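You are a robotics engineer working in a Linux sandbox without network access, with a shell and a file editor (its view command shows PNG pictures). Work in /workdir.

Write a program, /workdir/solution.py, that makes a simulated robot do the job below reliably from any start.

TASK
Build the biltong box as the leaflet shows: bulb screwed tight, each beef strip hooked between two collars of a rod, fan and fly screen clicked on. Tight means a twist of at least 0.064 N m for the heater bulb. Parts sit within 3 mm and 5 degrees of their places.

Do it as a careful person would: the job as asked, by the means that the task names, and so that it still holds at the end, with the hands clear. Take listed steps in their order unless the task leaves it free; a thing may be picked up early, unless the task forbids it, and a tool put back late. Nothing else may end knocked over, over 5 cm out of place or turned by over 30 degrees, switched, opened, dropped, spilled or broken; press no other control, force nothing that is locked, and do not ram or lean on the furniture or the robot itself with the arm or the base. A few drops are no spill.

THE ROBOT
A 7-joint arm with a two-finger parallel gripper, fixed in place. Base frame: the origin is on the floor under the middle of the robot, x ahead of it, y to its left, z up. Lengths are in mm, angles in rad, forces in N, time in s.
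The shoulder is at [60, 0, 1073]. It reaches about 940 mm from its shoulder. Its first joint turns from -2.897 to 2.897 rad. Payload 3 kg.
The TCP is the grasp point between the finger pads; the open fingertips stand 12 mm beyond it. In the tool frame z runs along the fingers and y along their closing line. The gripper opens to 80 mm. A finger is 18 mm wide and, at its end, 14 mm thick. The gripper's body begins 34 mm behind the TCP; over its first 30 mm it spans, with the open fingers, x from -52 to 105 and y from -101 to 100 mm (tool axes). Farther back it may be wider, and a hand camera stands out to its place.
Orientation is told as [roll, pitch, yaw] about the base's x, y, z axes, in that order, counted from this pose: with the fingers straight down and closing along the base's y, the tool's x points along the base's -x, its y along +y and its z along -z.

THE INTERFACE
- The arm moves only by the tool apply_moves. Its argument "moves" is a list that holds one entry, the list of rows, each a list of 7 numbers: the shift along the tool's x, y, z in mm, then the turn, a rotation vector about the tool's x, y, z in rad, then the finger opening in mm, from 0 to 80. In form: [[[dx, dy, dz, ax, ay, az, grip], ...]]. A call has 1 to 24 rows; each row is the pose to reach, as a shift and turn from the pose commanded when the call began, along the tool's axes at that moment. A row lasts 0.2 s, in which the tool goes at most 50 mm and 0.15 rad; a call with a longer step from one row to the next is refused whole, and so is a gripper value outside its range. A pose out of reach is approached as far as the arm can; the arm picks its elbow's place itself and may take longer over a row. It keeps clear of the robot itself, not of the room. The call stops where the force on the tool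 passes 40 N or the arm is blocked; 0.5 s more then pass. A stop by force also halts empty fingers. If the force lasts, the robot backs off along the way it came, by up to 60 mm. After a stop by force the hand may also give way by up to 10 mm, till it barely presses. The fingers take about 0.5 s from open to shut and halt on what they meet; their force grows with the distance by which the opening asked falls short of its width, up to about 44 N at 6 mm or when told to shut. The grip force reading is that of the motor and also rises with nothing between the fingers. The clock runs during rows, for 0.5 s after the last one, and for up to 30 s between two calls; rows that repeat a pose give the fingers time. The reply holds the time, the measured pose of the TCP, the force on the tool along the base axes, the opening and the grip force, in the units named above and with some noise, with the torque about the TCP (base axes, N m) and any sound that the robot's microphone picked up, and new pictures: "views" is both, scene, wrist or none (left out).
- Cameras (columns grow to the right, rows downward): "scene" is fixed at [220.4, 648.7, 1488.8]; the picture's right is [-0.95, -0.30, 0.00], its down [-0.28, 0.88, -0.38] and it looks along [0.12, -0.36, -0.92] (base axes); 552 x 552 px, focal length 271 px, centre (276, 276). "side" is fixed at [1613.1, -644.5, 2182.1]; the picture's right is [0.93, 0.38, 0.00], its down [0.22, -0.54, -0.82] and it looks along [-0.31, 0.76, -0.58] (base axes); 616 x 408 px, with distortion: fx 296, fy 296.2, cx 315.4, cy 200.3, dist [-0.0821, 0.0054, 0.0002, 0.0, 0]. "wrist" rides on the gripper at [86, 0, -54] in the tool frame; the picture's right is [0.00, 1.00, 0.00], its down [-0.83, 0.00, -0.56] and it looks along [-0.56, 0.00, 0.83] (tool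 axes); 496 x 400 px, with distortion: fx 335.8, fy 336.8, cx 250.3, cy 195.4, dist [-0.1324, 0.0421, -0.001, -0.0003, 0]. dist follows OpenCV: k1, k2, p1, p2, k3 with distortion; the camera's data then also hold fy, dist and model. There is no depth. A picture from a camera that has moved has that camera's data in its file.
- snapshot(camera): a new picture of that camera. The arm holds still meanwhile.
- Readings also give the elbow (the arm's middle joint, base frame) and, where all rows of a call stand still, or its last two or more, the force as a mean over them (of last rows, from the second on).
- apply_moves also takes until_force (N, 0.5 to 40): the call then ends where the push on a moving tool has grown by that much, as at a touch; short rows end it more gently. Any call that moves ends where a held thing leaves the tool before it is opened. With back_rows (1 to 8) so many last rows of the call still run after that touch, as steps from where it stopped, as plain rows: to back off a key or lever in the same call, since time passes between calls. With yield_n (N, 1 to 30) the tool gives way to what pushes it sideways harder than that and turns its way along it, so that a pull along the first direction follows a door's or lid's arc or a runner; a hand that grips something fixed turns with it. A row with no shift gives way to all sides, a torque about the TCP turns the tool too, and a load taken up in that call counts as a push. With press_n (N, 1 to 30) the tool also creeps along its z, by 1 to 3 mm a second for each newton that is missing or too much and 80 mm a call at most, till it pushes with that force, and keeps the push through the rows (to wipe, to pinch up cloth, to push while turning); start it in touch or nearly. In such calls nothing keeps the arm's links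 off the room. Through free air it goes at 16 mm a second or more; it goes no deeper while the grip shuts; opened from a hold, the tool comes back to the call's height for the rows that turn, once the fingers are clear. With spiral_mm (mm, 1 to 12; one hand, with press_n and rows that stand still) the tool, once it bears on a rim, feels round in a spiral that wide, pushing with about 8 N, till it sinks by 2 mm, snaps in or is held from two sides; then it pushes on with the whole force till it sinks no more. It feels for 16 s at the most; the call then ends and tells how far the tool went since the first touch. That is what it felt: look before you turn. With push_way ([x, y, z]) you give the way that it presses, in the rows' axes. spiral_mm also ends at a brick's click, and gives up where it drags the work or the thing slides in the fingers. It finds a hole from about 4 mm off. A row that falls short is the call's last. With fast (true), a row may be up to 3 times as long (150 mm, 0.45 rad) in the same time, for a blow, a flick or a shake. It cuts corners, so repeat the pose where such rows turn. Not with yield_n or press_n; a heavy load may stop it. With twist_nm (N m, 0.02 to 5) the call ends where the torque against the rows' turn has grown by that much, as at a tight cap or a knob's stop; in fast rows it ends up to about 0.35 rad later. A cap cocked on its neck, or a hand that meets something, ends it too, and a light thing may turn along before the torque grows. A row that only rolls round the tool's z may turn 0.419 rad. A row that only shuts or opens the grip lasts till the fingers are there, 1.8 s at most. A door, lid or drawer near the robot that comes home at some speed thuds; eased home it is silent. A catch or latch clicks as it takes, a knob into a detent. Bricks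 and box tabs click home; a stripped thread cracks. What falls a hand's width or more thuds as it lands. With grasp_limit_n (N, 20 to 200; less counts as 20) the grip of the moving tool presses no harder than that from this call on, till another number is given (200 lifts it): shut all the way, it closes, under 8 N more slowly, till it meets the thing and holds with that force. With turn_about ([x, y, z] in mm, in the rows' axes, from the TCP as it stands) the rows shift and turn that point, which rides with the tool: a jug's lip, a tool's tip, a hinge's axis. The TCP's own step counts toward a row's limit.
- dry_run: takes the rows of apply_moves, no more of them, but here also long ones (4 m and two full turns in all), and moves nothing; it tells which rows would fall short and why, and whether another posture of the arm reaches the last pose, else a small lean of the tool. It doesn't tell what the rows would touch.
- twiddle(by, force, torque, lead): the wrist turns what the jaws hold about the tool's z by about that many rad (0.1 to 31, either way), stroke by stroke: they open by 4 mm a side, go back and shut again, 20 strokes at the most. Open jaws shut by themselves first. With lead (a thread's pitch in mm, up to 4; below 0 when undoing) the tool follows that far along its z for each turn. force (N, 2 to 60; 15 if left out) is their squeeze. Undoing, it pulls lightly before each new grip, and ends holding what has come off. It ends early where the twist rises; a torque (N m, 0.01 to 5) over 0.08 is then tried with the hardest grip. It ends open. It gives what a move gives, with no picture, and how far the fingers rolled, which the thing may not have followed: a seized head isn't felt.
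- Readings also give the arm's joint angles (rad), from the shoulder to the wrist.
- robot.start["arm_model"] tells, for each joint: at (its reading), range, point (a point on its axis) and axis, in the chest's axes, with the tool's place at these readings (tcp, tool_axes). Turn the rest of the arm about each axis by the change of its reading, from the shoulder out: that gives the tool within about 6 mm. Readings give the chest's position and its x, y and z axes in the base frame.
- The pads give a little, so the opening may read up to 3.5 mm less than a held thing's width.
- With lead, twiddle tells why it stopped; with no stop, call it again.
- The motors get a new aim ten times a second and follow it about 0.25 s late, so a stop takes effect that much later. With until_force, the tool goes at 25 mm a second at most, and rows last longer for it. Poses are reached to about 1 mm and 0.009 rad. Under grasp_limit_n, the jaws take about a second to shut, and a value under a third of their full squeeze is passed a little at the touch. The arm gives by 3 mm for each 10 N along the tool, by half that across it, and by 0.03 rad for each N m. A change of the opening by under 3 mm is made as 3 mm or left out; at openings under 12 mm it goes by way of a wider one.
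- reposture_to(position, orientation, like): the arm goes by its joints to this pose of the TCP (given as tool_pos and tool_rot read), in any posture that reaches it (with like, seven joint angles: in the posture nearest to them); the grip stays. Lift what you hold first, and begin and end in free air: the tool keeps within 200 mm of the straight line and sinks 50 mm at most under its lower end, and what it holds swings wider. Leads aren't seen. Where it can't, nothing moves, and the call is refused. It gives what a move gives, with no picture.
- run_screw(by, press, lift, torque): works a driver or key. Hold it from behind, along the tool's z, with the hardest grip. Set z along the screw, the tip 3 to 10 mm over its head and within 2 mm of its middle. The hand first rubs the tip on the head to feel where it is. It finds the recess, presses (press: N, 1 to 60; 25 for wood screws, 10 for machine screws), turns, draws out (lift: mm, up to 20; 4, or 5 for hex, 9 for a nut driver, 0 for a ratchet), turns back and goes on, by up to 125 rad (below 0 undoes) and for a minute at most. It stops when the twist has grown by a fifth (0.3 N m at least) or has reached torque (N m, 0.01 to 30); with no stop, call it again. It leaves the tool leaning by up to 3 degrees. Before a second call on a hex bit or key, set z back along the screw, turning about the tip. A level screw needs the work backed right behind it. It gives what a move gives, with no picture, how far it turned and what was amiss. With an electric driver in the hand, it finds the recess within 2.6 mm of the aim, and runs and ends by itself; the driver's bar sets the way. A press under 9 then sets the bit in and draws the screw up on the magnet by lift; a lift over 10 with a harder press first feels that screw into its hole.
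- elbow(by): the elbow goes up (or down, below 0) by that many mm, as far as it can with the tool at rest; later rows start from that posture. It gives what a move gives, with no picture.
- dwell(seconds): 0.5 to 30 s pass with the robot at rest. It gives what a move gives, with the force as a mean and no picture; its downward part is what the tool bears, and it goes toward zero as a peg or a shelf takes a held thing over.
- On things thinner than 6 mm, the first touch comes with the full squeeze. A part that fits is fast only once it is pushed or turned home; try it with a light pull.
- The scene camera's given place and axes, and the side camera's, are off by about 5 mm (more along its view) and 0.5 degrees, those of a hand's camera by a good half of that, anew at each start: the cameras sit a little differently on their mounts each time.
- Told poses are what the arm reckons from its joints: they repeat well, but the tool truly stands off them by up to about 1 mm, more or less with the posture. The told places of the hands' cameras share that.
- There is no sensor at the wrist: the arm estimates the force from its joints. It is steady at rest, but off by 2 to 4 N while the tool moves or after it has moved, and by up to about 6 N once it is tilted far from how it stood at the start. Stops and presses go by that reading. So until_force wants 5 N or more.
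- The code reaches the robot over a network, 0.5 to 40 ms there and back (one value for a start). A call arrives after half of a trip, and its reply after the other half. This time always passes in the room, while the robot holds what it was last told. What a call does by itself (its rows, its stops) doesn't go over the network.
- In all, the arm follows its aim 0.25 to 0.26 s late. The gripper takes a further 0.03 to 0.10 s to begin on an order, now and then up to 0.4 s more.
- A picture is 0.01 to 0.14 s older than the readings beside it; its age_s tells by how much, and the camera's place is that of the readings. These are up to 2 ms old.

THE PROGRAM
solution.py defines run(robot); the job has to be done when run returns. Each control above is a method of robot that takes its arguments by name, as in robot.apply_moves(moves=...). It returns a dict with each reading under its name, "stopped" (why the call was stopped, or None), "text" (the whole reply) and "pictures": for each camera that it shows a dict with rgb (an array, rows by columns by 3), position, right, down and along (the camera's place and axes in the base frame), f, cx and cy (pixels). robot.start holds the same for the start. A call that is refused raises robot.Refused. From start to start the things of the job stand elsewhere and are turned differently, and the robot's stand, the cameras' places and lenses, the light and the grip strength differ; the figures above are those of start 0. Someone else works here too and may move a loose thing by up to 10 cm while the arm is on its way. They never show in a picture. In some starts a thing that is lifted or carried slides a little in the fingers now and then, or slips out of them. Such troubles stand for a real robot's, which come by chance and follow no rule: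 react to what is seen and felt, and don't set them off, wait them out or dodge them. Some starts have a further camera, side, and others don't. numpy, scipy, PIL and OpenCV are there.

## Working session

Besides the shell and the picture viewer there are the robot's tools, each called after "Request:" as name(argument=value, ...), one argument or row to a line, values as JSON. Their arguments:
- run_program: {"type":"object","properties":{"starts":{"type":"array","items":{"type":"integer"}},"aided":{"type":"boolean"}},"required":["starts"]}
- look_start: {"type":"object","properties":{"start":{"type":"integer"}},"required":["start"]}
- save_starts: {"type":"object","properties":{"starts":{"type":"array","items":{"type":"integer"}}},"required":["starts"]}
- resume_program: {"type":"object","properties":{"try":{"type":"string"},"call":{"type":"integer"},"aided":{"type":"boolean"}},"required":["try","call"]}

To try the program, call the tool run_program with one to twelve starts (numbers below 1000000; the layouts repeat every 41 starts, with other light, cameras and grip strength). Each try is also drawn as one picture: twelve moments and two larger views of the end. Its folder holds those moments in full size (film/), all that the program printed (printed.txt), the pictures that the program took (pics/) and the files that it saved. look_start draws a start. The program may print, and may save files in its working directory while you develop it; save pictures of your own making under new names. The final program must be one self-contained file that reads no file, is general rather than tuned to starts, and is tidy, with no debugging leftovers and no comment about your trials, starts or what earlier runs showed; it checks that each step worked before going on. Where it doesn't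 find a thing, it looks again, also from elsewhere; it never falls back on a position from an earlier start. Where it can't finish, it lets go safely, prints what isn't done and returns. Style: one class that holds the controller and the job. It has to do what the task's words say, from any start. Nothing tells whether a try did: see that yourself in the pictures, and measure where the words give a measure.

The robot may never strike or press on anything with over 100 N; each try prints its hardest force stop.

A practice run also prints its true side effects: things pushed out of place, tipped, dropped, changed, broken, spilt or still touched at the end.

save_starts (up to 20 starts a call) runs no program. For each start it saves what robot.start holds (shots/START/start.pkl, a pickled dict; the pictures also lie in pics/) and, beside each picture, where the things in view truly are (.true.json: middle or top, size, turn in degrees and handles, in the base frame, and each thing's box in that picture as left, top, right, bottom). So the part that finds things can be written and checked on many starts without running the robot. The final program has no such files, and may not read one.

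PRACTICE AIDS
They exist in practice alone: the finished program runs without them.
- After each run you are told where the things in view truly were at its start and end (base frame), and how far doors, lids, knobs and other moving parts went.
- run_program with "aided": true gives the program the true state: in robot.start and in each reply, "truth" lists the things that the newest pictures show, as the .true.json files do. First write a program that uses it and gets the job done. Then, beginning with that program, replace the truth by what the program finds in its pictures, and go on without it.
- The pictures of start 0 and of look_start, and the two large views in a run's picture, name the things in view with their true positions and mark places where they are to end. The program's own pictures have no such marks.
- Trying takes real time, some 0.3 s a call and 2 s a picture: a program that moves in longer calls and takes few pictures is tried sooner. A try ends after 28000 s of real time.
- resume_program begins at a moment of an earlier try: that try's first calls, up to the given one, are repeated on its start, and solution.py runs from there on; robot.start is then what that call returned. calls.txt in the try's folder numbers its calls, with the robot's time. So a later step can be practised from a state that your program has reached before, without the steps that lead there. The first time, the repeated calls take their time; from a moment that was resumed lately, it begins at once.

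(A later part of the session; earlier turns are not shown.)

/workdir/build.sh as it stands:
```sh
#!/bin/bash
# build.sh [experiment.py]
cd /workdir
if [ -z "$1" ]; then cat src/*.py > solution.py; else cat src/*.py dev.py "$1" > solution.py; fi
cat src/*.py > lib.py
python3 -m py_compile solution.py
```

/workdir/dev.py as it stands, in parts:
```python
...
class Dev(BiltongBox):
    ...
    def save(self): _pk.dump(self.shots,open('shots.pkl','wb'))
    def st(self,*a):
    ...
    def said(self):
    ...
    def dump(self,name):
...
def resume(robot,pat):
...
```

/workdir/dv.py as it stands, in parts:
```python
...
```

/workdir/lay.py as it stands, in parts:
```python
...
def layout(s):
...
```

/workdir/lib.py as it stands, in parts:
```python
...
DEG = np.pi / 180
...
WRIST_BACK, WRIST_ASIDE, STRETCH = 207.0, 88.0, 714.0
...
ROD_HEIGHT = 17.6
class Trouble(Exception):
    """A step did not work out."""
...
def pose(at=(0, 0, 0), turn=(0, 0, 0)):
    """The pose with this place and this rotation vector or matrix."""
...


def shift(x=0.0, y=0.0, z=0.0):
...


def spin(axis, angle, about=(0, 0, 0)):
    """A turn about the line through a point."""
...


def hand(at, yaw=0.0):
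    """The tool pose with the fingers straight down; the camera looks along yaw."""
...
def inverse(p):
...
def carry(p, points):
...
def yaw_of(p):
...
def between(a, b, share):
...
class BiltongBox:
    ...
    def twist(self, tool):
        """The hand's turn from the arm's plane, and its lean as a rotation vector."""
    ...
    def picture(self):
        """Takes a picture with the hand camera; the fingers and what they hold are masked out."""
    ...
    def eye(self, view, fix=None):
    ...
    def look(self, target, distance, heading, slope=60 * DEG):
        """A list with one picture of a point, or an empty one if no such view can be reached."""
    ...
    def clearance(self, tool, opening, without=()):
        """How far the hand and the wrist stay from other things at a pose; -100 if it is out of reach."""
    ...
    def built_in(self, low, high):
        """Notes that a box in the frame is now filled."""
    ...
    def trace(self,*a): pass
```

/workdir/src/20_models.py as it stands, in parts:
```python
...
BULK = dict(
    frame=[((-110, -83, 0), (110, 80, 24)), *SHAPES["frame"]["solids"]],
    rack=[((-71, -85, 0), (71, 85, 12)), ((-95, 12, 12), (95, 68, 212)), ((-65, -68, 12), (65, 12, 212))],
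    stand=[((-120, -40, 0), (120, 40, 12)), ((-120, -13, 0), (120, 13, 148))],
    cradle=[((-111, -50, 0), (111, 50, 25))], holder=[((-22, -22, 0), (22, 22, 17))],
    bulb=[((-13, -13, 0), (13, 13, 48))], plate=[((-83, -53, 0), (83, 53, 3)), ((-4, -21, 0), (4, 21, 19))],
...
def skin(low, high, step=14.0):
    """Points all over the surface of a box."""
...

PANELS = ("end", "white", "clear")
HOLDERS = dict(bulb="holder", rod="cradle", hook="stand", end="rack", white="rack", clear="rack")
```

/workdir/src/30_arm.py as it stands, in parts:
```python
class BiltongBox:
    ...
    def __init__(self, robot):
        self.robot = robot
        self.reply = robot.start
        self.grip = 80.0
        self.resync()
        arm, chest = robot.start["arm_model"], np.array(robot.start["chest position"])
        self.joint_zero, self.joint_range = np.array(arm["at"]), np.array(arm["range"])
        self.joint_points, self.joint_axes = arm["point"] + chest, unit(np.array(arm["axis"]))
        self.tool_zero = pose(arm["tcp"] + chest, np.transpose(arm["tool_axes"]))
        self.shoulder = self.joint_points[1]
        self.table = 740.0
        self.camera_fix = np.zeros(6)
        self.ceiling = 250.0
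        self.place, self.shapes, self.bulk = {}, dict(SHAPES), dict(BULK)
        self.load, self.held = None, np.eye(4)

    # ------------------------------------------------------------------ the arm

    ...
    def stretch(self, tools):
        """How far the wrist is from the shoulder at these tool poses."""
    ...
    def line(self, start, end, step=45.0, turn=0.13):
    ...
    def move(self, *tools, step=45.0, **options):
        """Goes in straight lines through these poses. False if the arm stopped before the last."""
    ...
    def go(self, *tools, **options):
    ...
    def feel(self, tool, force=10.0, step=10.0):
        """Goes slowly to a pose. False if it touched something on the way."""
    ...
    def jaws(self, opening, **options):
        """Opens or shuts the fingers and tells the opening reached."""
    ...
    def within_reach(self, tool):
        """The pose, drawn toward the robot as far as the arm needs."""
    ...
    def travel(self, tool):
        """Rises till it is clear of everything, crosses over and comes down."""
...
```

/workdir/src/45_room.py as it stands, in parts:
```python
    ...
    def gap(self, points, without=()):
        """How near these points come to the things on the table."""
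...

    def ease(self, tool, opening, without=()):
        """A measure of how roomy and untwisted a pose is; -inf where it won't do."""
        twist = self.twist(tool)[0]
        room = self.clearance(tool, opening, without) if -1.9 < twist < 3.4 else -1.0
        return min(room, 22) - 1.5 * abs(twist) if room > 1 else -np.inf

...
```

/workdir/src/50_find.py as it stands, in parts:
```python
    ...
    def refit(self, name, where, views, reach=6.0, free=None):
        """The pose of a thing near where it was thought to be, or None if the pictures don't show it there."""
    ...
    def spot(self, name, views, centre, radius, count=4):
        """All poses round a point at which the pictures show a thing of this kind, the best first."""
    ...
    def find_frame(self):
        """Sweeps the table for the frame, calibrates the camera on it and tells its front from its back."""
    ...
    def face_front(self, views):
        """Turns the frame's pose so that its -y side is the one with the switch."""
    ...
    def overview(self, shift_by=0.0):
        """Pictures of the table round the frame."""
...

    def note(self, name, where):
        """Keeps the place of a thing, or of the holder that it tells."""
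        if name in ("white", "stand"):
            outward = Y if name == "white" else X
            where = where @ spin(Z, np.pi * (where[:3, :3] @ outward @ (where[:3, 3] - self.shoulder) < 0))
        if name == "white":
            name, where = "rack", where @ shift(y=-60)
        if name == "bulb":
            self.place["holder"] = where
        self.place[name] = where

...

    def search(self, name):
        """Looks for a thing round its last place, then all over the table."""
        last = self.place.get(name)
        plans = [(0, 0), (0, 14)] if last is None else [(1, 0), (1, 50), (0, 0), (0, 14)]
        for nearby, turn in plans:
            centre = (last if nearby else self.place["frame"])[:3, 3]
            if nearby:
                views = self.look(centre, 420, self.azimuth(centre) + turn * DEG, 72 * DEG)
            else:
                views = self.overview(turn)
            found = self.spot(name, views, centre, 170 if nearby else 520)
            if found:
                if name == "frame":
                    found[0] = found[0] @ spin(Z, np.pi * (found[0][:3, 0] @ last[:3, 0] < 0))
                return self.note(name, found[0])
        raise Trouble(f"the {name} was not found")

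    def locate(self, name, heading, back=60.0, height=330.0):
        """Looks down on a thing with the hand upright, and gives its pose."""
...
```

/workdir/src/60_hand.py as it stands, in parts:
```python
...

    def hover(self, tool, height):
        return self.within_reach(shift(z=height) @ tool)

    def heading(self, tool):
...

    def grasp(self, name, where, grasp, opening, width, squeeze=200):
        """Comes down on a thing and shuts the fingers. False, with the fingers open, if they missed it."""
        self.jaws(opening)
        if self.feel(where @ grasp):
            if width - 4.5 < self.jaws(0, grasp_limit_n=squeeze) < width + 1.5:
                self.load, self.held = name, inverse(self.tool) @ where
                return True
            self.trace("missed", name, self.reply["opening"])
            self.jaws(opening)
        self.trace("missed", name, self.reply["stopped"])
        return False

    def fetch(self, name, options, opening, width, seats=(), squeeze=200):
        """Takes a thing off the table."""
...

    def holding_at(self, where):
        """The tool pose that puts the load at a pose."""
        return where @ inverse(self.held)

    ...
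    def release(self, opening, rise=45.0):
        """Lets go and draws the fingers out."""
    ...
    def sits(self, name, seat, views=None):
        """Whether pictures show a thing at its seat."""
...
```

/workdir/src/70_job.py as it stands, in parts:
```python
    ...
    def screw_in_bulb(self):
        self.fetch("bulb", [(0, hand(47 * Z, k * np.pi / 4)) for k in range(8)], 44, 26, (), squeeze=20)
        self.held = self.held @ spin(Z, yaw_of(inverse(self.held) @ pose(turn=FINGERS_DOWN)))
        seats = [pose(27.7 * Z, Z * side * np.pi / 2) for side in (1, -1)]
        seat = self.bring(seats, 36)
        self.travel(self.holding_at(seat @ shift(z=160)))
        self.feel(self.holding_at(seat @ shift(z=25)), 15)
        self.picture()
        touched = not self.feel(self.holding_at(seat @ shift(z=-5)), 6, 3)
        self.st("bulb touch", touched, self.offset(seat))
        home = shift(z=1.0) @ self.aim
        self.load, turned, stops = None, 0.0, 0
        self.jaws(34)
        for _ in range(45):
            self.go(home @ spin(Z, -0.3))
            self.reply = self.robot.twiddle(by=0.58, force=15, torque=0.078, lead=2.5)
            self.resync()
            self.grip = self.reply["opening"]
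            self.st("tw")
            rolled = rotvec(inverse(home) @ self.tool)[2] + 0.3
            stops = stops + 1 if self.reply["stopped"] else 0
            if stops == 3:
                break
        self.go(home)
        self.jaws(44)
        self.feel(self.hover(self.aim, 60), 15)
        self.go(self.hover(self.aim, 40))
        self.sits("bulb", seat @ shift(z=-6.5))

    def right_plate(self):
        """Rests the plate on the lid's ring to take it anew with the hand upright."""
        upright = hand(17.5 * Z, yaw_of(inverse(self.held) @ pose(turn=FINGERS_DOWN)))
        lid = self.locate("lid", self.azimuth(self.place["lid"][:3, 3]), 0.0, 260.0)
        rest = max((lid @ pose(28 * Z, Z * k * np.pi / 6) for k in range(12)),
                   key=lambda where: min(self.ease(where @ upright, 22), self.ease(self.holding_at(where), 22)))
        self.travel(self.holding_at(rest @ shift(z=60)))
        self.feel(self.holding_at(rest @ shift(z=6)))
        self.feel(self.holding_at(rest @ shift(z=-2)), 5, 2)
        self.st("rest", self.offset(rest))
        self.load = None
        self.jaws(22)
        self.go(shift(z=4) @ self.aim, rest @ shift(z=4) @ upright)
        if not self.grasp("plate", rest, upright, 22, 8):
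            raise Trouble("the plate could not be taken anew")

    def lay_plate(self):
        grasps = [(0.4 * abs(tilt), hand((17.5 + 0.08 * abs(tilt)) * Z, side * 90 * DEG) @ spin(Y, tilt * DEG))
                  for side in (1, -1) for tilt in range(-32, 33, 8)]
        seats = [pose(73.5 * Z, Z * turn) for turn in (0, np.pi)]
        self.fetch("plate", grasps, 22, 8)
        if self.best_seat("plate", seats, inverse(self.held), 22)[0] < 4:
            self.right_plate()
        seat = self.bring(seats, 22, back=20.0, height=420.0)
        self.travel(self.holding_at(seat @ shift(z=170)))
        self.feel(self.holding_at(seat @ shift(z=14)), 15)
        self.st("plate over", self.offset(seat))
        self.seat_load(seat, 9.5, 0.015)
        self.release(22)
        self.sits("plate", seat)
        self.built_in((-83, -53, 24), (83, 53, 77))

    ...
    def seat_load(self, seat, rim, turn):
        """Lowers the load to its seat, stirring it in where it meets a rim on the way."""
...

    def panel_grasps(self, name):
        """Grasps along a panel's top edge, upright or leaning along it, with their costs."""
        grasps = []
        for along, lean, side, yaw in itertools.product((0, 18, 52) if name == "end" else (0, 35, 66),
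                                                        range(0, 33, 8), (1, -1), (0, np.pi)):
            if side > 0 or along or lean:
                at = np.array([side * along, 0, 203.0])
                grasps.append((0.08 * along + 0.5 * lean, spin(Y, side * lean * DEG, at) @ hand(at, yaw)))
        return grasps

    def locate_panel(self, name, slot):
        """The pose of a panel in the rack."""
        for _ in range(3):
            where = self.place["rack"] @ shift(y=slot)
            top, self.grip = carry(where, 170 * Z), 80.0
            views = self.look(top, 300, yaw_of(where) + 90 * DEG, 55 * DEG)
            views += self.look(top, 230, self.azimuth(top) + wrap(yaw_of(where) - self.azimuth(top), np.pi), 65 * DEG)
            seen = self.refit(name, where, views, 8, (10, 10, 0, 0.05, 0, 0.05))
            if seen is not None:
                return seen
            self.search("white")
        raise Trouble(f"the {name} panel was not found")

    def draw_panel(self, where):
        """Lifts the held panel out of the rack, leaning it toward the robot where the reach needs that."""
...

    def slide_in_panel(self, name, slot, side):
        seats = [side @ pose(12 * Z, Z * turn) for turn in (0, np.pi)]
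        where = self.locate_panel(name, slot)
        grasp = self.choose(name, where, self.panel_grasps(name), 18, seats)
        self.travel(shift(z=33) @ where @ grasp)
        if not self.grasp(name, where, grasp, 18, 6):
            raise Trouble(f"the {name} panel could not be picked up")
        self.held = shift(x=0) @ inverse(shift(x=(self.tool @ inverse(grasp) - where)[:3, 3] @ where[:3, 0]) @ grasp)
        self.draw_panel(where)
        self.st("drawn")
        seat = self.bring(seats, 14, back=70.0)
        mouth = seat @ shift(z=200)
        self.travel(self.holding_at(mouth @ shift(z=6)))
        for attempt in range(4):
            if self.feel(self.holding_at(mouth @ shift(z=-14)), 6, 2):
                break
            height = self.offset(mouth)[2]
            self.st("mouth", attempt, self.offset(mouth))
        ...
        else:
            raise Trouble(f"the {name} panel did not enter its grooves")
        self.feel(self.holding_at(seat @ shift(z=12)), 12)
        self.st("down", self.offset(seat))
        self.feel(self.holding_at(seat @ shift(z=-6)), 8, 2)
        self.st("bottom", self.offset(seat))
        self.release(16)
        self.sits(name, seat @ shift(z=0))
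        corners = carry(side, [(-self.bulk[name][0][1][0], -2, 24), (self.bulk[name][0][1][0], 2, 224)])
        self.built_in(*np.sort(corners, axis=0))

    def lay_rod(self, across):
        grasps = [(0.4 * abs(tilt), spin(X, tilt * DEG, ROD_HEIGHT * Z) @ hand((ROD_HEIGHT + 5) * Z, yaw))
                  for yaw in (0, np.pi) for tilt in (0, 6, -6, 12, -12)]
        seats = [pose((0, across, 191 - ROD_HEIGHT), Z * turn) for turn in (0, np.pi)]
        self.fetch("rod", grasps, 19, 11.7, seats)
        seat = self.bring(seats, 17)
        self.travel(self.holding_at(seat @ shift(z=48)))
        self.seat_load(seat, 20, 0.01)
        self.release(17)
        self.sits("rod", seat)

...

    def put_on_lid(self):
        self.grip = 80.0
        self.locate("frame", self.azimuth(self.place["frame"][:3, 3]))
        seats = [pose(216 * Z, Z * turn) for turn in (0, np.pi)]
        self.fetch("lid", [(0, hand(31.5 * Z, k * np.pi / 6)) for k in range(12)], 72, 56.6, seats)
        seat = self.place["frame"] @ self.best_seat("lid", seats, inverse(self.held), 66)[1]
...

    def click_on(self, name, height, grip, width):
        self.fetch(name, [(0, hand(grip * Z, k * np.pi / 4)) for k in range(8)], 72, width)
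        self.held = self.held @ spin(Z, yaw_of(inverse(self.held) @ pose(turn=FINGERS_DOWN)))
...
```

```bash
cd /workdir; cat > t7.py <<'E'
from lay import *
for s in range(20):
    b,L,_=layout(s); b.place=L; del L['plate']; out=[]
    b.built_in((97,-64,24),(101,64,224)); b.built_in((-101,-64,24),(-97,64,224)); b.built_in((-94,67,24),(94,80,224))
    b.bulk['rack']=[((-71, -85, 0), (71, 85, 12)), ((-95, 12, 12), (95, 28, 212))]
    for y in (-36,0,36):
        res=[]; W=L['cradle']@shift(y=y)
        for yaw,tilt,off in itertools.product((0,180),range(-30,31,6),(0,66,-66)):
            g=spin(X,tilt*DEG,ROD_HEIGHT*Z)@hand((off,0,ROD_HEIGHT+5),yaw*DEG); T=W@g
            if not -1.9<b.twist(T)[0]<3.4: continue
            c=b.clearance(T,19,('cradle',))
            res.append((round(min(c,12)-.2*abs(tilt)-.05*abs(off),1),yaw,tilt,off,round(c)))
        out.append(max(res)[1:]); 
        if out[-1][2]: out.append(['centre',max(r for r in res if r[3]==0)[2::2]])
    print(s,out)
E
python3 t7.py
```

```text
0 [(180, 0, 0, 32), (180, 12, 0, 17), (180, 0, -66, 19), ['centre', (0, 8)]]
1 [(180, 0, 0, 32), (180, 0, 0, 32), (0, 0, 0, 32)]
2 [(180, 0, 0, 32), (180, 0, 0, 32), (180, 0, 0, 27)]
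3 [(180, 0, 0, 16), (180, 18, 66, 15), ['centre', (18, 1)], (180, 0, 0, -5)]
4 [(180, 0, 0, 32), (180, 0, 0, 19), (180, 12, -66, 14), ['centre', (18, 3)]]
5 [(180, 0, 0, 32), (180, 0, 0, 21), (180, 18, 0, 3)]
6 [(180, 0, 0, 32), (180, 0, 0, 32), (180, 0, 0, 32)]
7 [(180, 0, 0, 32), (180, 0, 0, 32), (180, 0, 0, 24)]
8 [(180, -6, 0, 22), (180, 0, 0, 32), (180, 12, 0, 14)]
9 [(180, 0, 0, 32), (180, 0, 0, 22), (0, 0, 66, 20), ['centre', (18, 4)]]
10 [(180, 12, 66, 29), ['centre', (-18, 7)], (180, -6, 0, 25), (180, 0, 0, 32)]
11 [(180, 0, 0, 32), (180, 0, 0, 32), (180, 12, 0, 11)]
12 [(180, 0, 0, 31), (180, 12, 0, 12), (180, 0, -66, 14), ['centre', (0, 1)]]
13 [(180, -6, 0, 23), (180, 0, 0, 32), (180, 0, 0, 32)]
14 [(180, -6, 66, 14), ['centre', (-18, 0)], (0, 24, 0, 12), (180, 0, 0, 5)]
15 [(180, 0, 0, 19), (180, 18, 66, 17), ['centre', (18, 3)], (180, 0, 66, -6), ['centre', (0, -9)]]
16 [(180, 0, 0, 28), (180, 6, 66, 18), ['centre', (12, 6)], (180, 0, 0, -5)]
17 [(180, 0, 0, 32), (180, 0, 0, 32), (180, 0, 0, 18)]
18 [(180, 0, 0, 29), (180, 0, -66, 11), ['centre', (24, 12)], (180, 0, -66, 11), ['centre', (0, -6)]]
19 [(180, -12, 0, 15), (180, 0, 0, 32), (180, 0, 0, 32)]
```

```bash
cd /workdir; python3 - <<'E'
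s=open('src/45_room.py').read()
s=s[:s.index('    def ease(')]+'''    def strain(self, tool, opening, without=(), rise=0.0):
        """How cramped and twisted the arm is at a pose; inf where it won't do or can't rise from there."""
        twist = self.twist(tool)[0]
        if self.stretch(shift(z=rise) @ tool) > STRETCH or not -1.9 < twist < 3.4:
            return np.inf
        room = self.clearance(tool, opening, without)
        return max(0.0, 20 - room) ** 2 / 12 + 1.5 * abs(twist) if room > 1 else np.inf

    def cheapest(self, options, strain):
        """Of the (cost, pose) options the one with the least sum of cost and strain, and that sum."""
        least, best = np.inf, None
        for cost, option in sorted(options, key=lambda pair: pair[0]):
            if cost < least and cost + (extra := strain(option)) < least:
                least, best = cost + extra, option
        return least, best

    def best_grasp(self, name, where, grasps, opening):
        return self.cheapest(grasps, lambda g: self.strain(where @ g, opening, (name, HOLDERS.get(name)), 33))

    def best_seat(self, name, seats, grasp, opening):
        frame = self.place["frame"]
        return self.cheapest([(0.0, seat) for seat in seats],
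                             lambda seat: self.strain(frame @ seat @ grasp, opening, (), ENTRIES.get(name, 0)))

    def seated(self, name, grasps, seats, opening):
        """The grasps, with the strain at the thing's seat added to their costs."""
        return [(cost + self.best_seat(name, seats, grasp, opening)[0], grasp) for cost, grasp in grasps]

    def choose(self, name, where, grasps, opening):
        cost, grasp = self.best_grasp(name, where, grasps, opening)
        if grasp is None:
            raise Trouble(f"there is no room to take hold of the {name}")
        self.trace("chose", name, cost, grasp)
        return grasp

    def plan_shove(self, name, trouble, sideways=(0,)):
        """Poses through which to slide a holder a little way, so that the trouble ahead is least."""
        start = self.place[name]
        outline = np.vstack([skin(low, np.minimum(high, [np.inf, np.inf, 30])) for low, high in self.bulk[name]])
        margin = min(4.0, self.gap(carry(start, outline), (name, "rod")))

        def cost(way):
            self.place[name] = way[-1]
            poses = [between(a, b, share) for a, b in zip([start] + way, way) for share in (0.5, 1)]
            if min(self.gap(carry(p, outline), (name, "rod")) for p in poses) < margin:
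                return np.inf
            return trouble(way[-1])

        ways = [(0.0, [start])]
        for x, y, turn in itertools.product(sideways, np.arange(-42, 43, 10.5), range(-24, 25, 8)):
            if np.hypot(x, y) <= 42:
                ways.append((10 + 0.3 * np.hypot(x, y) + 0.4 * abs(turn),
                             [start @ shift(x, y), start @ pose((x, y, 0), Z * turn * DEG)]))
        least, best = self.cheapest(ways, cost)
        self.place[name] = start
        self.trace("shove", name, least, best and inverse(start) @ best[-1])
        return best if best and len(best) > 1 else []

    def shove(self, name, way):
        """Slides a holder by the part that stands in it, which is in the hand."""
        if way:
            fixed = inverse(self.place[name]) @ self.aim
            path = [self.aim]
            for where in way:
                path += self.line(path[-1], where @ fixed, 4.0, 0.03)
            self.move(*path[1:], until_force=25)
            self.st("shoved")
            self.place[name] = self.aim @ inverse(fixed)
'''
open('src/45_room.py','w').write(s)

s=open('src/20_models.py').read()
s=s.replace('''PANELS = ("end", "white", "clear")
''','''# The height from which a thing is let down to its seat, where that is far.
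ENTRIES = dict(end=205, white=205, clear=205, hook=130)
''')
s+='''
# Each panel's kind, its slot in the rack and its side of the frame; where the rods and the strips go.
PANELS = [("end", -60, pose((99, 0, 12), Z * np.pi / 2)), ("end", -20, pose((-99, 0, 12), Z * np.pi / 2)),
          ("white", 60, shift(0, 69, 12)), ("clear", 20, shift(0, -69, 12))]
ROD_SEATS = [shift(0, y, 191.7 - ROD_HEIGHT) for y in (36, 0, -36)]
STRIP_SEATS = [pose((x, y, 66.6), Z * np.pi) for y in (36, 0, -36) for x in (42.3, -42.3)]


def either_way(seat):
    return [seat, seat @ spin(Z, np.pi)]


def round_grasps(height, count=8):
    return [(0.0, hand(height * Z, 2 * np.pi * k / count)) for k in range(count)]


def panel_grasps(kind):
    """Grasps along a panel's top edge, upright or leaning along it, with their costs."""
    offsets = (0, 18, 52) if kind == "end" else (0, 35, 66)
    return [(0.08 * offset + 0.5 * lean, pose((side * offset, 0, 203), Y * side * lean * DEG) @ hand(0 * Z, yaw))
            for offset, lean, side, yaw in itertools.product(offsets, range(0, 33, 8), (1, -1), (0, np.pi))
            if side > 0 or offset or lean]


GRASPS = dict(
    bulb=round_grasps(47), lid=round_grasps(31.5, 12), fan=round_grasps(25), screen=round_grasps(14),
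    end=panel_grasps("end"), white=panel_grasps("white"), clear=panel_grasps("clear"),
    plate=[(0.4 * abs(lean), hand((17.5 + 0.08 * abs(lean)) * Z, side * np.pi / 2) @ spin(Y, lean * DEG))
           for side in (1, -1) for lean in range(-32, 33, 8)],
    rod=[(0.3 * abs(roll) + 0.15 * abs(offset), pose((offset, 0, ROD_HEIGHT), X * roll * DEG) @ hand(5 * Z, yaw))
         for offset in (0, 66, -66) for roll in range(-24, 25, 6) for yaw in (0, np.pi)],
    hook=[(0.6 * abs(lean), hand((147 + 0.06 * abs(lean)) * Z, yaw) @ spin(Y, lean * DEG))
          for yaw in (0, np.pi) for lean in range(-24, 25, 8)])

# The opening with which the fingers come to a thing, and the thing's least and greatest width.
JAWS = dict(bulb=(44, 26, 26), plate=(22, 8, 8), end=(18, 6, 4), white=(18, 6, 4), clear=(18, 6, 4), rod=(19, 7.8, 11.7),
            hook=(24, 14, 14), lid=(72, 56.6, 56.6), fan=(66, 48.2, 48.2), screen=(72, 53.6, 53.6))
'''
open('src/20_models.py','w').write(s)

s=open('src/50_find.py').read()
a=s.index('    def note('); b=s.index('    def search(')
s=s[:a]+'''    def note(self, name, found):
        """Keeps the place of a thing, or of the holder that it tells."""
        where = found[0]
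        if name in ("white", "stand"):
            outward = Y if name == "white" else X
            where = where @ spin(Z, np.pi * (where[:3, :3] @ outward @ (where[:3, 3] - self.shoulder) < 0))
        if name == "white":
            name, where = "rack", where @ shift(y=-60)
        if name == "bulb":
            self.place["holder"] = where
        if name == "rod":
            cradle = self.place["cradle"] = pose(np.mean(found, axis=0)[:3, 3], where[:3, :3])
            found = sorted(found, key=lambda rod: -np.linalg.norm((rod - self.place["frame"])[:3, 3]))
            where, *others = found
            self.spare_rods = [inverse(cradle) @ rod for rod in others]
        self.place[name] = where

    def survey(self):
        views = self.find_frame()
        self.face_front(views)
        views = views[:-6] + self.overview()
        for name in ("bulb", "plate", "white", "rod", "stand", "lid", "fan", "screen"):
            found = self.spot(name, views, self.place["frame"][:3, 3], 480)
            if found:
                self.note(name, found)

'''+s[b:]
s=s.replace('return self.note(name, found[0])','return self.note(name, found)')
open('src/50_find.py','w').write(s)

s=open('src/60_hand.py').read()
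a=s.index('    def grasp('); b=s.index('    def holding_at(')
s=s[:a]+'''    def grasp(self, name, where, grasp):
        """Comes down on a thing and shuts the fingers. False, with the fingers open, if they missed it."""
        opening, least, most = JAWS[name]
        self.jaws(opening)
        if self.feel(where @ grasp):
            if least - 4 < self.jaws(0, grasp_limit_n=20 if name == "bulb" else 200) < most + 1.5:
                self.load, self.held = name, inverse(self.tool) @ where
                return True
            self.trace("missed", name, self.reply["opening"])
            self.jaws(opening)
        self.trace("missed", name, self.reply["stopped"])
        return False

    def take(self, name, grasps):
        """Takes hold of a thing on the table."""
        for _ in range(6):
            if name not in self.place:
                self.search(name)
            where = self.place[name]
            grasp = self.choose(name, where, grasps, JAWS[name][0])
            self.grip = 80.0
            self.travel(self.hover(where @ grasp, 130))
            seen = self.refit(name, where, [self.picture()], 8)
            if seen is None:
                self.search(name)
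                continue
            self.place[name] = seen
            if np.linalg.norm((seen - where)[:3, 3]) > 6:
                continue
            if self.grasp(name, seen, grasp):
                del self.place[name]
                return
            grasps = [(cost + 12 * (other is grasp), other) for cost, other in grasps]
            self.go(self.hover(self.aim, 130), step=25)
        raise Trouble(f"the {name} could not be picked up")

    def lift(self):
        self.go(self.hover(self.aim, 40), step=12)

    def bring(self, seats, opening, **view):
        """Carries the load over the frame, looks at both, and gives the seat that suits."""
        grasp = inverse(self.held)
        seat = self.best_seat(self.load, seats, grasp, opening)[1]
        if seat is None:
            raise Trouble(f"there is no room to put the {self.load} in")
        return self.locate("frame", self.heading(self.place["frame"] @ seat @ grasp), **view) @ seat

'''+s[b:]
open('src/60_hand.py','w').write(s)

s=open('src/70_job.py').read()
s=s.replace('''self.fetch("bulb", [(0, hand(47 * Z, k * np.pi / 4)) for k in range(8)], 44, 26, (), squeeze=20)''','''self.take("bulb", GRASPS["bulb"])
        self.lift()''')
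s=s.replace('''        rest = max((lid''','''        rest = min((lid''').replace('min(self.ease(where @ upright, 22), self.ease(self.holding_at(where), 22))','self.strain(where @ upright, 22) + self.strain(self.holding_at(where), 22)').replace('rest, upright, 22, 8)','rest, upright)')
a=s.index('    def lay_plate('); b=s.index('        seat = self.bring(seats, 22')
s=s[:a]+'''    def frame_trouble(self, frame):
        """How hard it is to reach the places of the panels and the strips with the frame at this pose."""
        if any(self.stretch(frame @ seat @ hand((147 + ENTRIES["hook"]) * Z)) > STRETCH for seat in STRIP_SEATS):
            return np.inf
        return sum(self.cheapest(GRASPS[kind], lambda g: self.best_seat(kind, either_way(seat), g, 16)[0])[0]
                   for kind, _, seat in PANELS)

    def lay_plate(self):
        seats = either_way(shift(z=73.5))
        self.take("plate", GRASPS["plate"])
        self.lift()
        if self.best_seat("plate", seats, inverse(self.held), 22)[0] > 20:
            self.right_plate()
'''+s[b:]
s=s.replace('''        self.release(22)
        self.sits("plate", seat)''','''        fixed = inverse(self.place["frame"]) @ seat
        self.shove("frame", self.plan_shove("frame", self.frame_trouble, range(-42, 43, 14)))
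        self.release(22)
        self.sits("plate", self.place["frame"] @ fixed)''')
a=s.index('    def panel_grasps('); b=s.index('    def locate_panel(')
s=s[:a]+s[b:]
a=s.index('    def slide_in_panel('); b=s.index('        self.st("drawn")')
s=s[:a]+'''    def slide_in_panel(self, index):
        name, slot, side = PANELS[index]
        seats = either_way(side)
        grasps = [self.seated(kind, GRASPS[kind], either_way(seat), 16) for kind, _, seat in PANELS[index:]]

        def rack_trouble(rack):
            total = 0.0
            for (kind, y, _), options in zip(PANELS[index + 1:], grasps[1:]):
                total += self.best_grasp(kind, rack @ shift(y=y), options, 18)[0] if total < np.inf else 0.0
            return total

        where = self.locate_panel(name, slot)
        top = carry(where, 212 * Z)
        self.place["rack"] = pose(where[:3, 3], Z * yaw_of(where)) @ shift(y=-slot)
        grasp = self.choose(name, where, grasps[0], 18)
        way = self.plan_shove("rack", rack_trouble) if index == 0 else []
        self.travel(shift(z=33) @ where @ grasp)
        if not self.grasp(name, where, grasp):
            raise Trouble(f"the {name} panel could not be picked up")
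        self.held = inverse(shift(x=(self.tool @ inverse(grasp) - where)[:3, 3] @ where[:3, 0]) @ grasp)
        self.shove("rack", way)
        self.draw_panel(self.aim @ self.held)
        self.bulk["rack"] = BULK["rack"][:1] + [((-half, y - 8, 12), (half, y + 8, 212)) for kind, y, _ in PANELS[index + 1:]
                                                for half in [BULK[kind][0][1][0]]]
'''+s[b:]
s=s.replace('''corners = carry(side, [(-self.bulk[name][0][1][0], -2, 24), (self.bulk[name][0][1][0], 2, 224)])
        self.built_in(*np.sort(corners, axis=0))''','''self.built_in(*np.sort(carry(side, BULK[name][0]), axis=0))''')
a=s.index('    def lay_rod('); b=s.index('    def put_on_lid(')
s=s[:a]+'''    def lay_rod(self, seat):
        seats = either_way(seat)
        if "rod" not in self.place and self.spare_rods:
            self.place["rod"] = self.place["cradle"] @ self.spare_rods.pop(0)
        self.take("rod", GRASPS["rod"])
        self.shove("cradle", self.plan_shove("cradle", lambda cradle: sum(
            self.best_grasp("rod", cradle @ rod, GRASPS["rod"], 19)[0] for rod in self.spare_rods)))
        self.lift()
        rolled = []
        for roll in range(-36, 37, 3):
            held = self.held @ spin(X, roll * DEG, ROD_HEIGHT * Z)
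            rolled.append((abs(held[1, 2]) / DEG * 0.5, held))
        self.held = self.cheapest(rolled, lambda held: self.best_seat("rod", seats, inverse(held), 16)[0])[1]
        seat = self.bring(seats, 16)
        self.travel(self.holding_at(seat @ shift(z=48)))
        self.seat_load(seat, 20, 0.01)
        self.release(16)
        self.sits("rod", seat)

    def hang_strip(self, index):
        seats = [STRIP_SEATS[index]]
        where = self.place["stand"] @ shift(x=37 * index - 92.5)
        grasp = self.choose("hook", where, self.seated("hook", GRASPS["hook"], seats, 20), 24)
        self.grip = 80.0
        views = self.look(carry(where, 130 * Z), 200, yaw_of(where) - 60 * DEG, 50 * DEG)
        self.travel(self.within_reach(where @ grasp @ shift(z=-60)))
        seen = self.refit("hook", where, views + [self.picture()], 8, (6, 3, 0.5, 0.05, 0.02, 0.05))
        if seen is None or not self.grasp("hook", seen, grasp):
            raise Trouble("a strip could not be picked up")
        self.picture()
        for way in ((0, 7.5), (15, 7.5), (45, 10)):
            ok = self.feel(self.holding_at(seen @ shift(0, *way)), 8, 4)
            self.st("unhook", ok)
            self.picture()
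        seat = self.bring(seats, 20)
        self.travel(self.holding_at(seat @ shift(y=15, z=135)))
        for way in ((15, 30), (15, 7.5), (0, 7.5), (0, -1)):
            ok = self.feel(self.holding_at(seat @ shift(0, *way)), 7, 4)
            self.st("hook on", ok, self.offset(seat))
            self.picture()
        self.release(20)
        self.sits("hook", seat)

'''+s[b:]
s=s.replace('''self.fetch("lid", [(0, hand(31.5 * Z, k * np.pi / 6)) for k in range(12)], 72, 56.6, seats)''','''self.take("lid", self.seated("lid", GRASPS["lid"], seats, 66))
        self.lift()''')
s=s.replace('''height, grip, width):
        self.fetch(name, [(0, hand(grip * Z, k * np.pi / 4)) for k in range(8)], 72, width)''','''height):
        self.take(name, GRASPS[name])
        self.lift()''')
open('src/70_job.py','w').write(s)
s=open('src/30_arm.py').read()
s=s.replace('''        self.load, self.held = None, np.eye(4)
''','''        self.load, self.held = None, np.eye(4)
        self.spare_rods = []
''')
open('src/30_arm.py','w').write(s)
E
cat > exp.py <<'E'
def run(robot):
    b=resume(robot,'024*/state_white*'); b.bulk['rack']=BULK['rack'][:1]+[((-95,12,12),(95,28,212))]
    try:
        b.search('rod')
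        for s in ROD_SEATS: b.lay_rod(s)
        b.dump('rods')
        b.hang_strip(0)
    except Trouble as e: print('TROUBLE',e,b.reply['text'][:100],b.said())
    finally: b.save()
E
./build.sh exp.py
```

```text
(no output)
```

Request:
resume_program(
  try="runs/024_start9",
  call=218,
  aided=true,
)

```text
start 9: the program ran to its end; ended at 640 s after 99 calls; force stops 0; side effects: none; picture: runs/026_start9/film.png
truly, at the start (base frame, mm): biltong box frame middle [490.0, 347.0, 852.0], turned -51.0 degrees; drip plate middle [626.0, 209.0, 749.0], turned 47.0 degrees; notched end panel middle [340.0, 519.0, 852.0], turned -15.0 degrees; notched end panel middle [350.0, 558.0, 852.0], turned -15.0 degrees; clear front panel middle [361.0, 596.0, 852.0], turned -15.0 degrees; white back panel middle [372.0, 635.0, 852.0], turned -15.0 degrees; hanging rod middle [313.0, 217.0, 758.0], turned -28.0 degrees; hanging rod middle [330.0, 248.0, 758.0], turned -28.0 degrees; hanging rod middle [347.0, 280.0, 758.0], turned -28.0 degrees; hooked beef strip middle [656.0, 48.0, 828.0], turned 50.0 degrees; hooked beef strip middle [679.0, 76.0, 828.0], turned 50.0 degrees; hooked beef strip middle [703.0, 104.0, 828.0], turned 50.0 degrees; hooked beef strip middle [727.0, 133.0, 828.0], turned 50.0 degrees; hooked beef strip middle [750.0, 161.0, 828.0], turned 50.0 degrees; hooked beef strip middle [774.0, 190.0, 828.0], turned 50.0 degrees; biltong box lid middle [161.0, 476.0, 754.0], turned -44.0 degrees
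truly, at the end (base frame, mm): biltong box frame middle [490.0, 347.0, 852.0], turned -51.0 degrees; drip plate middle [491.0, 348.0, 823.0], turned 129.0 degrees; notched end panel middle [553.0, 271.0, 864.0], turned 39.0 degrees; notched end panel middle [429.0, 425.0, 864.0], turned 39.0 degrees; clear front panel middle [361.0, 596.0, 852.0], turned -16.0 degrees; white back panel middle [545.0, 391.0, 864.0], turned 129.0 degrees; hanging rod middle [519.0, 369.0, 932.0], turned 129.0 degrees; hanging rod middle [492.0, 348.0, 932.0], turned -51.0 degrees; hanging rod middle [463.0, 325.0, 932.0], turned -51.0 degrees; hooked beef strip middle [546.0, 337.0, 895.0], turned 129.0 degrees; hooked beef strip middle [679.0, 76.0, 828.0], turned 50.0 degrees; hooked beef strip middle [703.0, 104.0, 828.0], turned 50.0 degrees; hooked beef strip middle [727.0, 133.0, 828.0], turned 50.0 degrees; hooked beef strip middle [750.0, 161.0, 828.0], turned 50.0 degrees; hooked beef strip middle [774.0, 190.0, 828.0], turned 50.0 degrees; biltong box lid middle [161.0, 476.0, 754.0], turned -44.0 degrees
```

```bash
cd /workdir; ./L 1 200 | cut -c1-150
```

```text
/workdir/runs/026_start9
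[221 p0] rod 0.91 [329.52 247.73 740.  ] yaw 151.78 z [0.0, 0.0, 1.0]
[221 p0] rod 0.94 [312.47 215.95 740.  ] yaw 151.81 z [0.0, 0.0, 1.0]
[221 p0] rod 0.91 [346.65 279.57 740.  ] yaw 151.81 z [0.0, 0.0, 1.0]
[221 p0] rod 0.59 [344.48 239.7  740.  ] yaw 151.78 z [0.0, 0.0, 1.0]
[221 p0] chose rod 1.8 [ 0.   0.  22.6] yaw -0.00 z [0.0, 0.0, -1.0]
[224 p1] rod 0.85 [312.62 216.19 740.  ] yaw 151.83 z [0.0, 0.0, 1.0]
[227 p1] shove cradle 23.69 [ 0.  31.5  0. ] yaw -0.00 z [0.0, 0.0, 1.0]
[228 p1] shoved z 22.8 F [-0.3  1.1  1.4] T [-0.24 -0.06 -0.09] op 10.6 31.1  
[233 p2] held rod 0.32 [-0.29 -0.95  1.01] yaw 0.14 z [0.0278, 0.0004, 0.9996]
[233 p2] frame 0.78 [490.54 346.83 740.07] yaw -51.06 z [0.0, 0.0, 1.0]
[235 p2] seat 0 [ 0.38  0.67 -0.66] z 195.8 F [ 1.2 -0.8  1.8] T [-0.11  0.4   0.19] op 10.6 30.6 stopped in row 18: the force on th 
[240 p3] sits rod 0.79 [ 0.23 -0.5  -1.26] yaw -0.23 z [-0.0023, -0.0002, 1.0]
[240 p3] chose rod 1.81 [ 0.   0.  22.6] yaw -0.00 z [0.0, 0.0, -1.0]
[244 p4] rod 0.87 [314.98 220.9  740.07] yaw 151.65 z [-0.0001, -0.0, 1.0]
[247 p4] shove cradle 2.44 [-0. -0.  0.] yaw -0.00 z [0.0, 0.0, 1.0]
[251 p5] held rod 0.42 [ 0.04 -0.35 -0.54] yaw -0.07 z [-0.0014, 0.0002, 1.0]
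[251 p5] frame 0.75 [491.14 347.69 740.07] yaw -51.15 z [0.0, 0.0, 1.0]
[253 p5] seat 0 [ 0.2  -0.17 -0.2 ] z 196.7 F [-1.1 -0.1  0.7] T [-0.25 -0.09 -0.08] op 10.6 31.1 stopped in row 18: the force on th 
[258 p6] sits rod 0.76 [-0.59 -0.06 -1.55] yaw -0.14 z [-0.0056, 0.0001, 1.0]
[258 p6] chose rod 2.03 [ 0.   0.  22.6] yaw -0.00 z [0.0, 0.0, -1.0]
[261 p7] rod 0.87 [331.97 253.18 740.07] yaw 151.71 z [-0.0001, -0.0, 1.0]
[264 p7] shove cradle 0.0 [-0. -0.  0.] yaw -0.00 z [0.0, 0.0, 1.0]
[268 p8] held rod 0.44 [-0.44 -0.07  0.45] yaw -0.07 z [0.0205, 0.0001, 0.9998]
[268 p8] frame 0.76 [490.91 347.56 740.07] yaw -51.12 z [0.0, 0.0, 1.0]
[270 p8] seat 0 [ 0.04 -0.1  -0.19] z 196.5 F [-0.7 -0.2  1.9] T [-0.25 -0.11 -0.1 ] op 10.6 30.9 stopped in row 18: the force on th 
[275 p9] sits rod 0.72 [-0.9  -0.15 -1.35] yaw 0.09 z [-0.0029, -0.0001, 1.0]
[275 p9] DUMP rods
[275 p9] chose hook 22.41 [  0.   0. 147.] yaw 180.00 z [0.0, 0.0, -1.0]
[281 p11] hook 0.77 [655.65  47.2  739.87] yaw 50.94 z [-0.0043, 0.0004, 1.0]
[286 p12] held hook 0.09 [ 1.64 -0.01 -0.65] yaw -0.00 z [-0.0072, 0.0, 1.0]
[287 p12] unhook True z 154.1 F [-0.8 -0.6 -0.3] T [-0.01 -0.35 -0.13] op 12.1 30.7  
[289 p13] held hook 0.11 [-0.64 -0.02 -0.38] yaw 0.00 z [0.0053, 0.0001, 1.0]
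[290 p13] unhook True z 154.4 F [-0.4  0.  -0.5] T [-0.15 -0.07 -0.11] op 12.1 31.0  
[292 p14] held hook 0.13 [ 1.95 -0.1  -0.69] yaw -0.00 z [-0.0089, 0.0002, 1.0]
[293 p14] unhook True z 156.4 F [-1.4  0.4  1.2] T [-0.18 -0.3  -0.01] op 12.1 31.4  
[295 p15] held hook 0.11 [-0.05 -0.03 -0.37] yaw 0.00 z [0.0012, 0.0001, 1.0]
[298 p16] held hook 0.11 [-0.89 -0.02 -0.32] yaw 0.00 z [0.0062, 0.0001, 1.0]
[298 p16] frame 0.73 [490.47 346.82 740.07] yaw -51.06 z [0.0, 0.0, 1.0]
[301 p16] hook on True [-0.1  15.04 29.8 ] z 243.4 F [-0.6  0.1  0.9] T [-0.03 -0.1  -0.1 ] op 12.1 31.0  
[303 p17] held hook 0.13 [-0.89 -0.02 -0.25] yaw 0.00 z [0.0061, 0.0001, 1.0]
[304 p17] hook on True [-0.18 15.06  7.6 ] z 221.2 F [-1.2 -0.3  1.1] T [-0.01 -0.22  0.  ] op 12.1 30.6  
[306 p18] held hook 0.11 [ 0.77 -0.01 -0.43] yaw -0.00 z [-0.0036, 0.0, 1.0]
[307 p18] hook on True [-0.6  -1.05  7.7 ] z 221.3 F [-0.4  0.   0.5] T [-0.15 -0.31  0.01] op 12.1 31.1  
[309 p19] held hook 0.13 [-1.   -0.01 -0.33] yaw 0.00 z [0.0071, 0.0001, 1.0]
[310 p19] hook on True [-0.6  -0.52  0.  ] z 213.6 F [ 0.  -0.6  4.4] T [-0.13 -0.07  0.04] op 12.1 30.8  
[312 p20] held hook 0.11 [-0.53 -0.01 -0.37] yaw 0.00 z [0.0044, 0.0, 1.0]
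[317 p21] sits hook 0.61 [ 0.   -0.6  -0.62] yaw -0.11 z [-0.0, 0.007, 1.0]
```

```bash
cd /workdir; python3 dv.py 026 2,10,11,12,14,16,17,20,21 1.3 3
```

```text
(no output)
```

View /workdir/v/m.png

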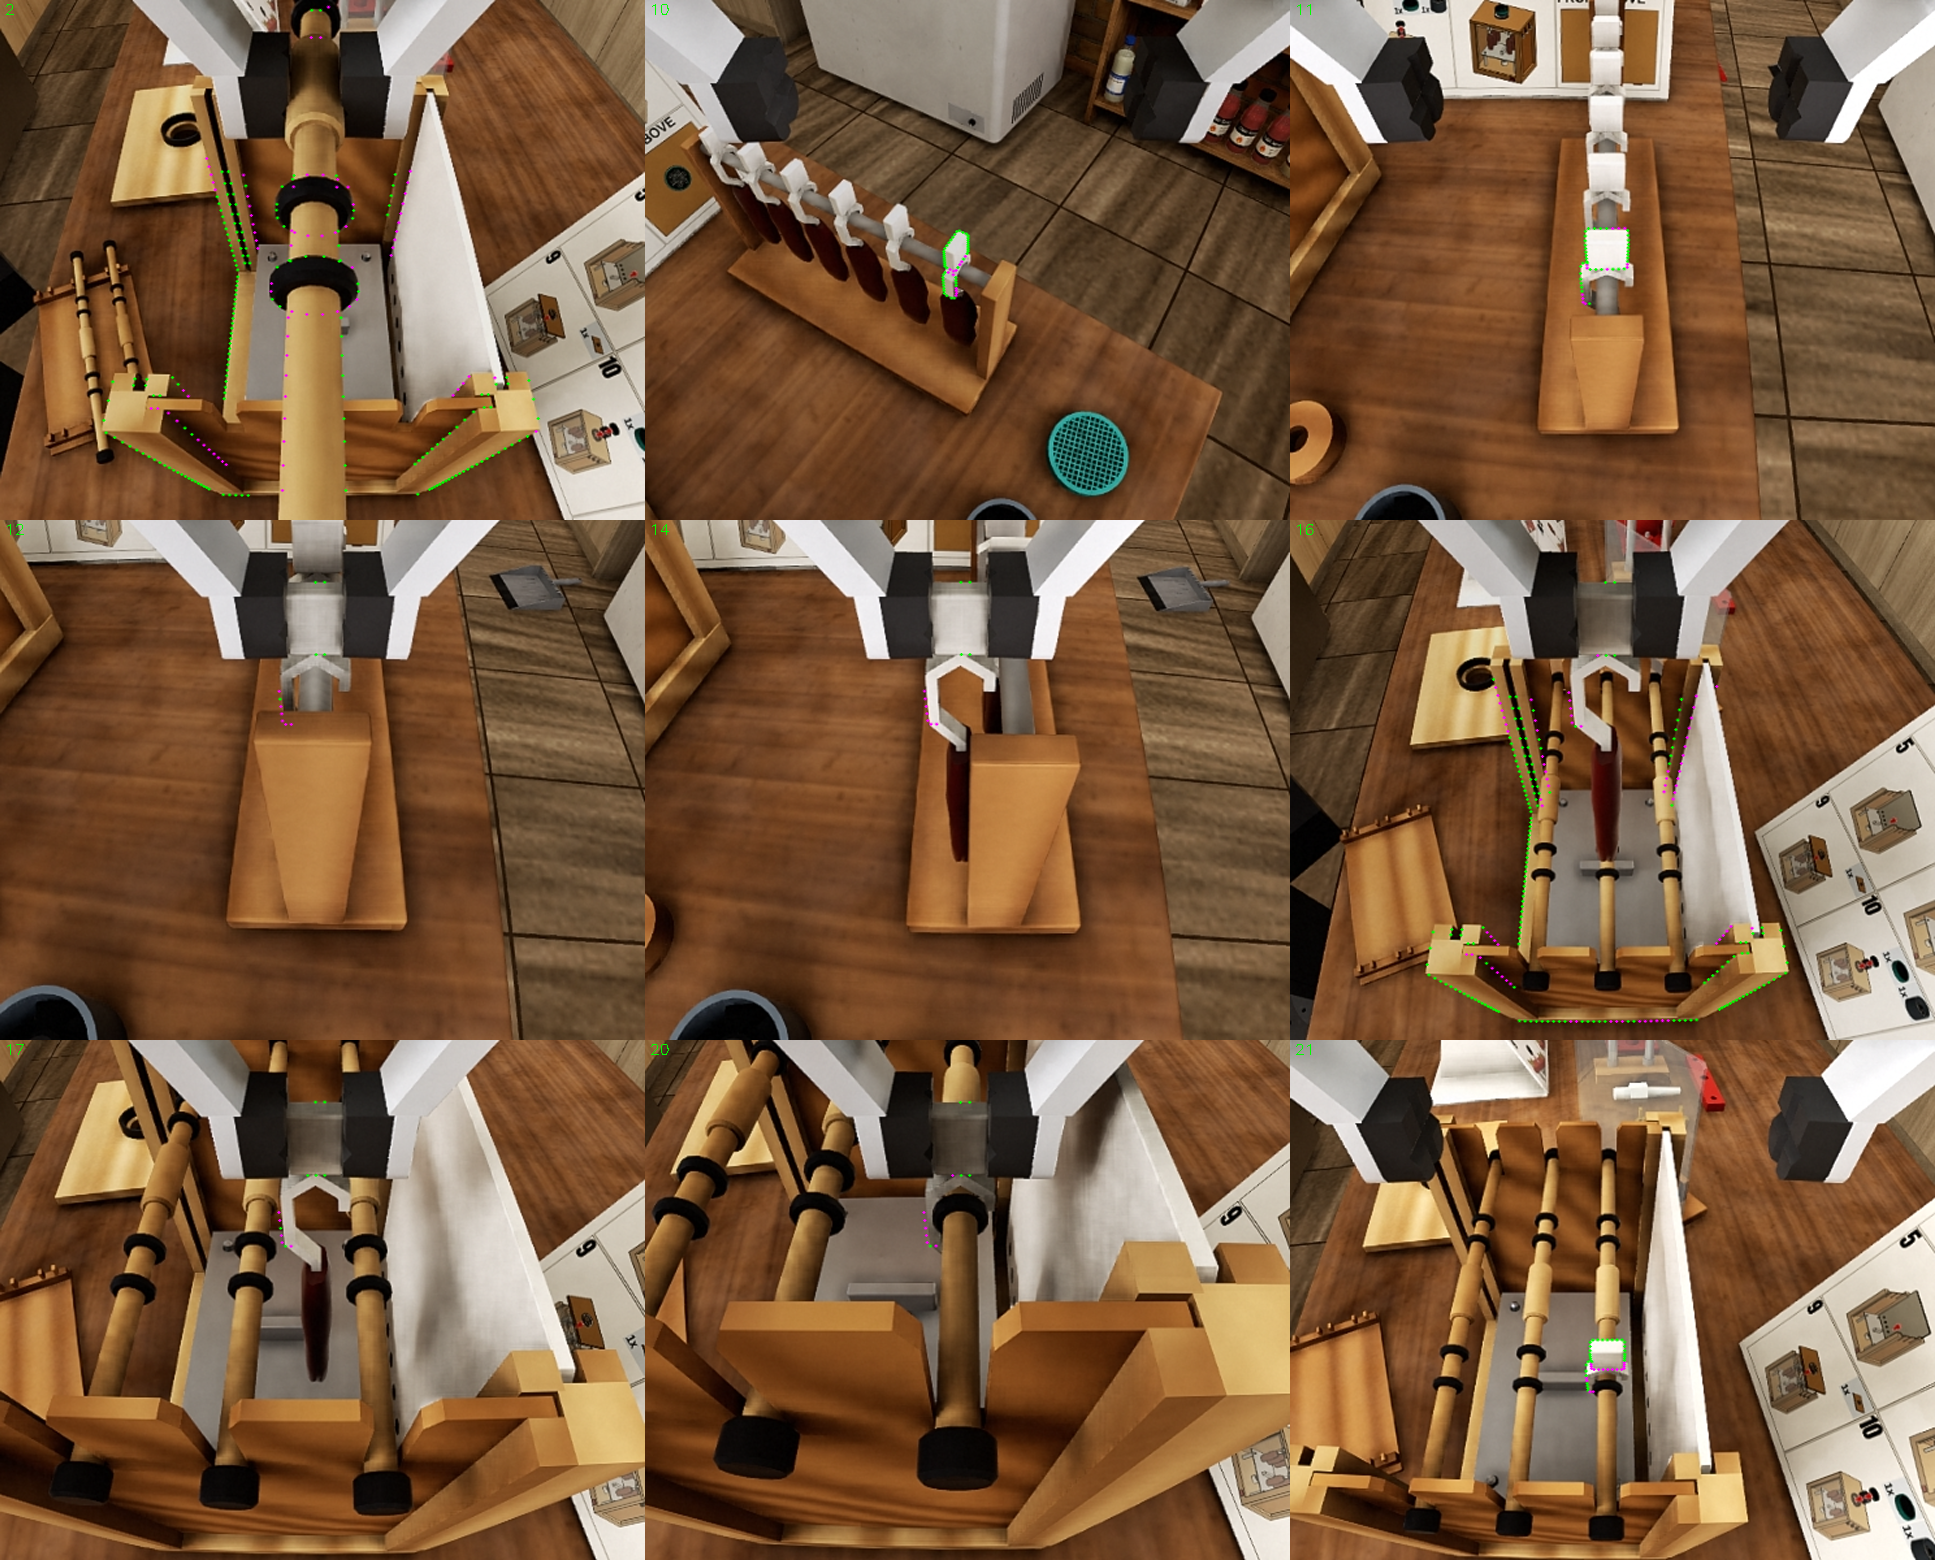

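```bash
cd /workdir; python3 - <<'E'
s=open('src/70_job.py').read()
s=s.replace('''        self.picture()
        for way in ((0, 7.5)''','''        for way in ((0, 7.5)''').replace('''            self.st("unhook", ok)
            self.picture()
''','''            if not ok: self.st("unhook", way)
''').replace('''            self.st("hook on", ok, self.offset(seat))
            self.picture()
''','''            if not ok: self.st("hook on", way, self.offset(seat))
''')
open('src/70_job.py','w').write(s)
E
cat > exp.py <<'E'
def run(robot):
    b=resume(robot,'026*/state_rods*')
    try:
        for k in range(6): b.hang_strip(k)
        b.dump('strips')
        b.slide_in_panel(3); b.dump('clear')
        b.put_on_lid(); b.dump('lid')
        b.click_on('fan',18); b.dump('fan')
        b.click_on('screen',37)
    except Trouble as e: print('TROUBLE',e,b.reply['text'][:100],b.said())
    finally: b.save()
E
./build.sh exp.py
```

```text
(no output)
```

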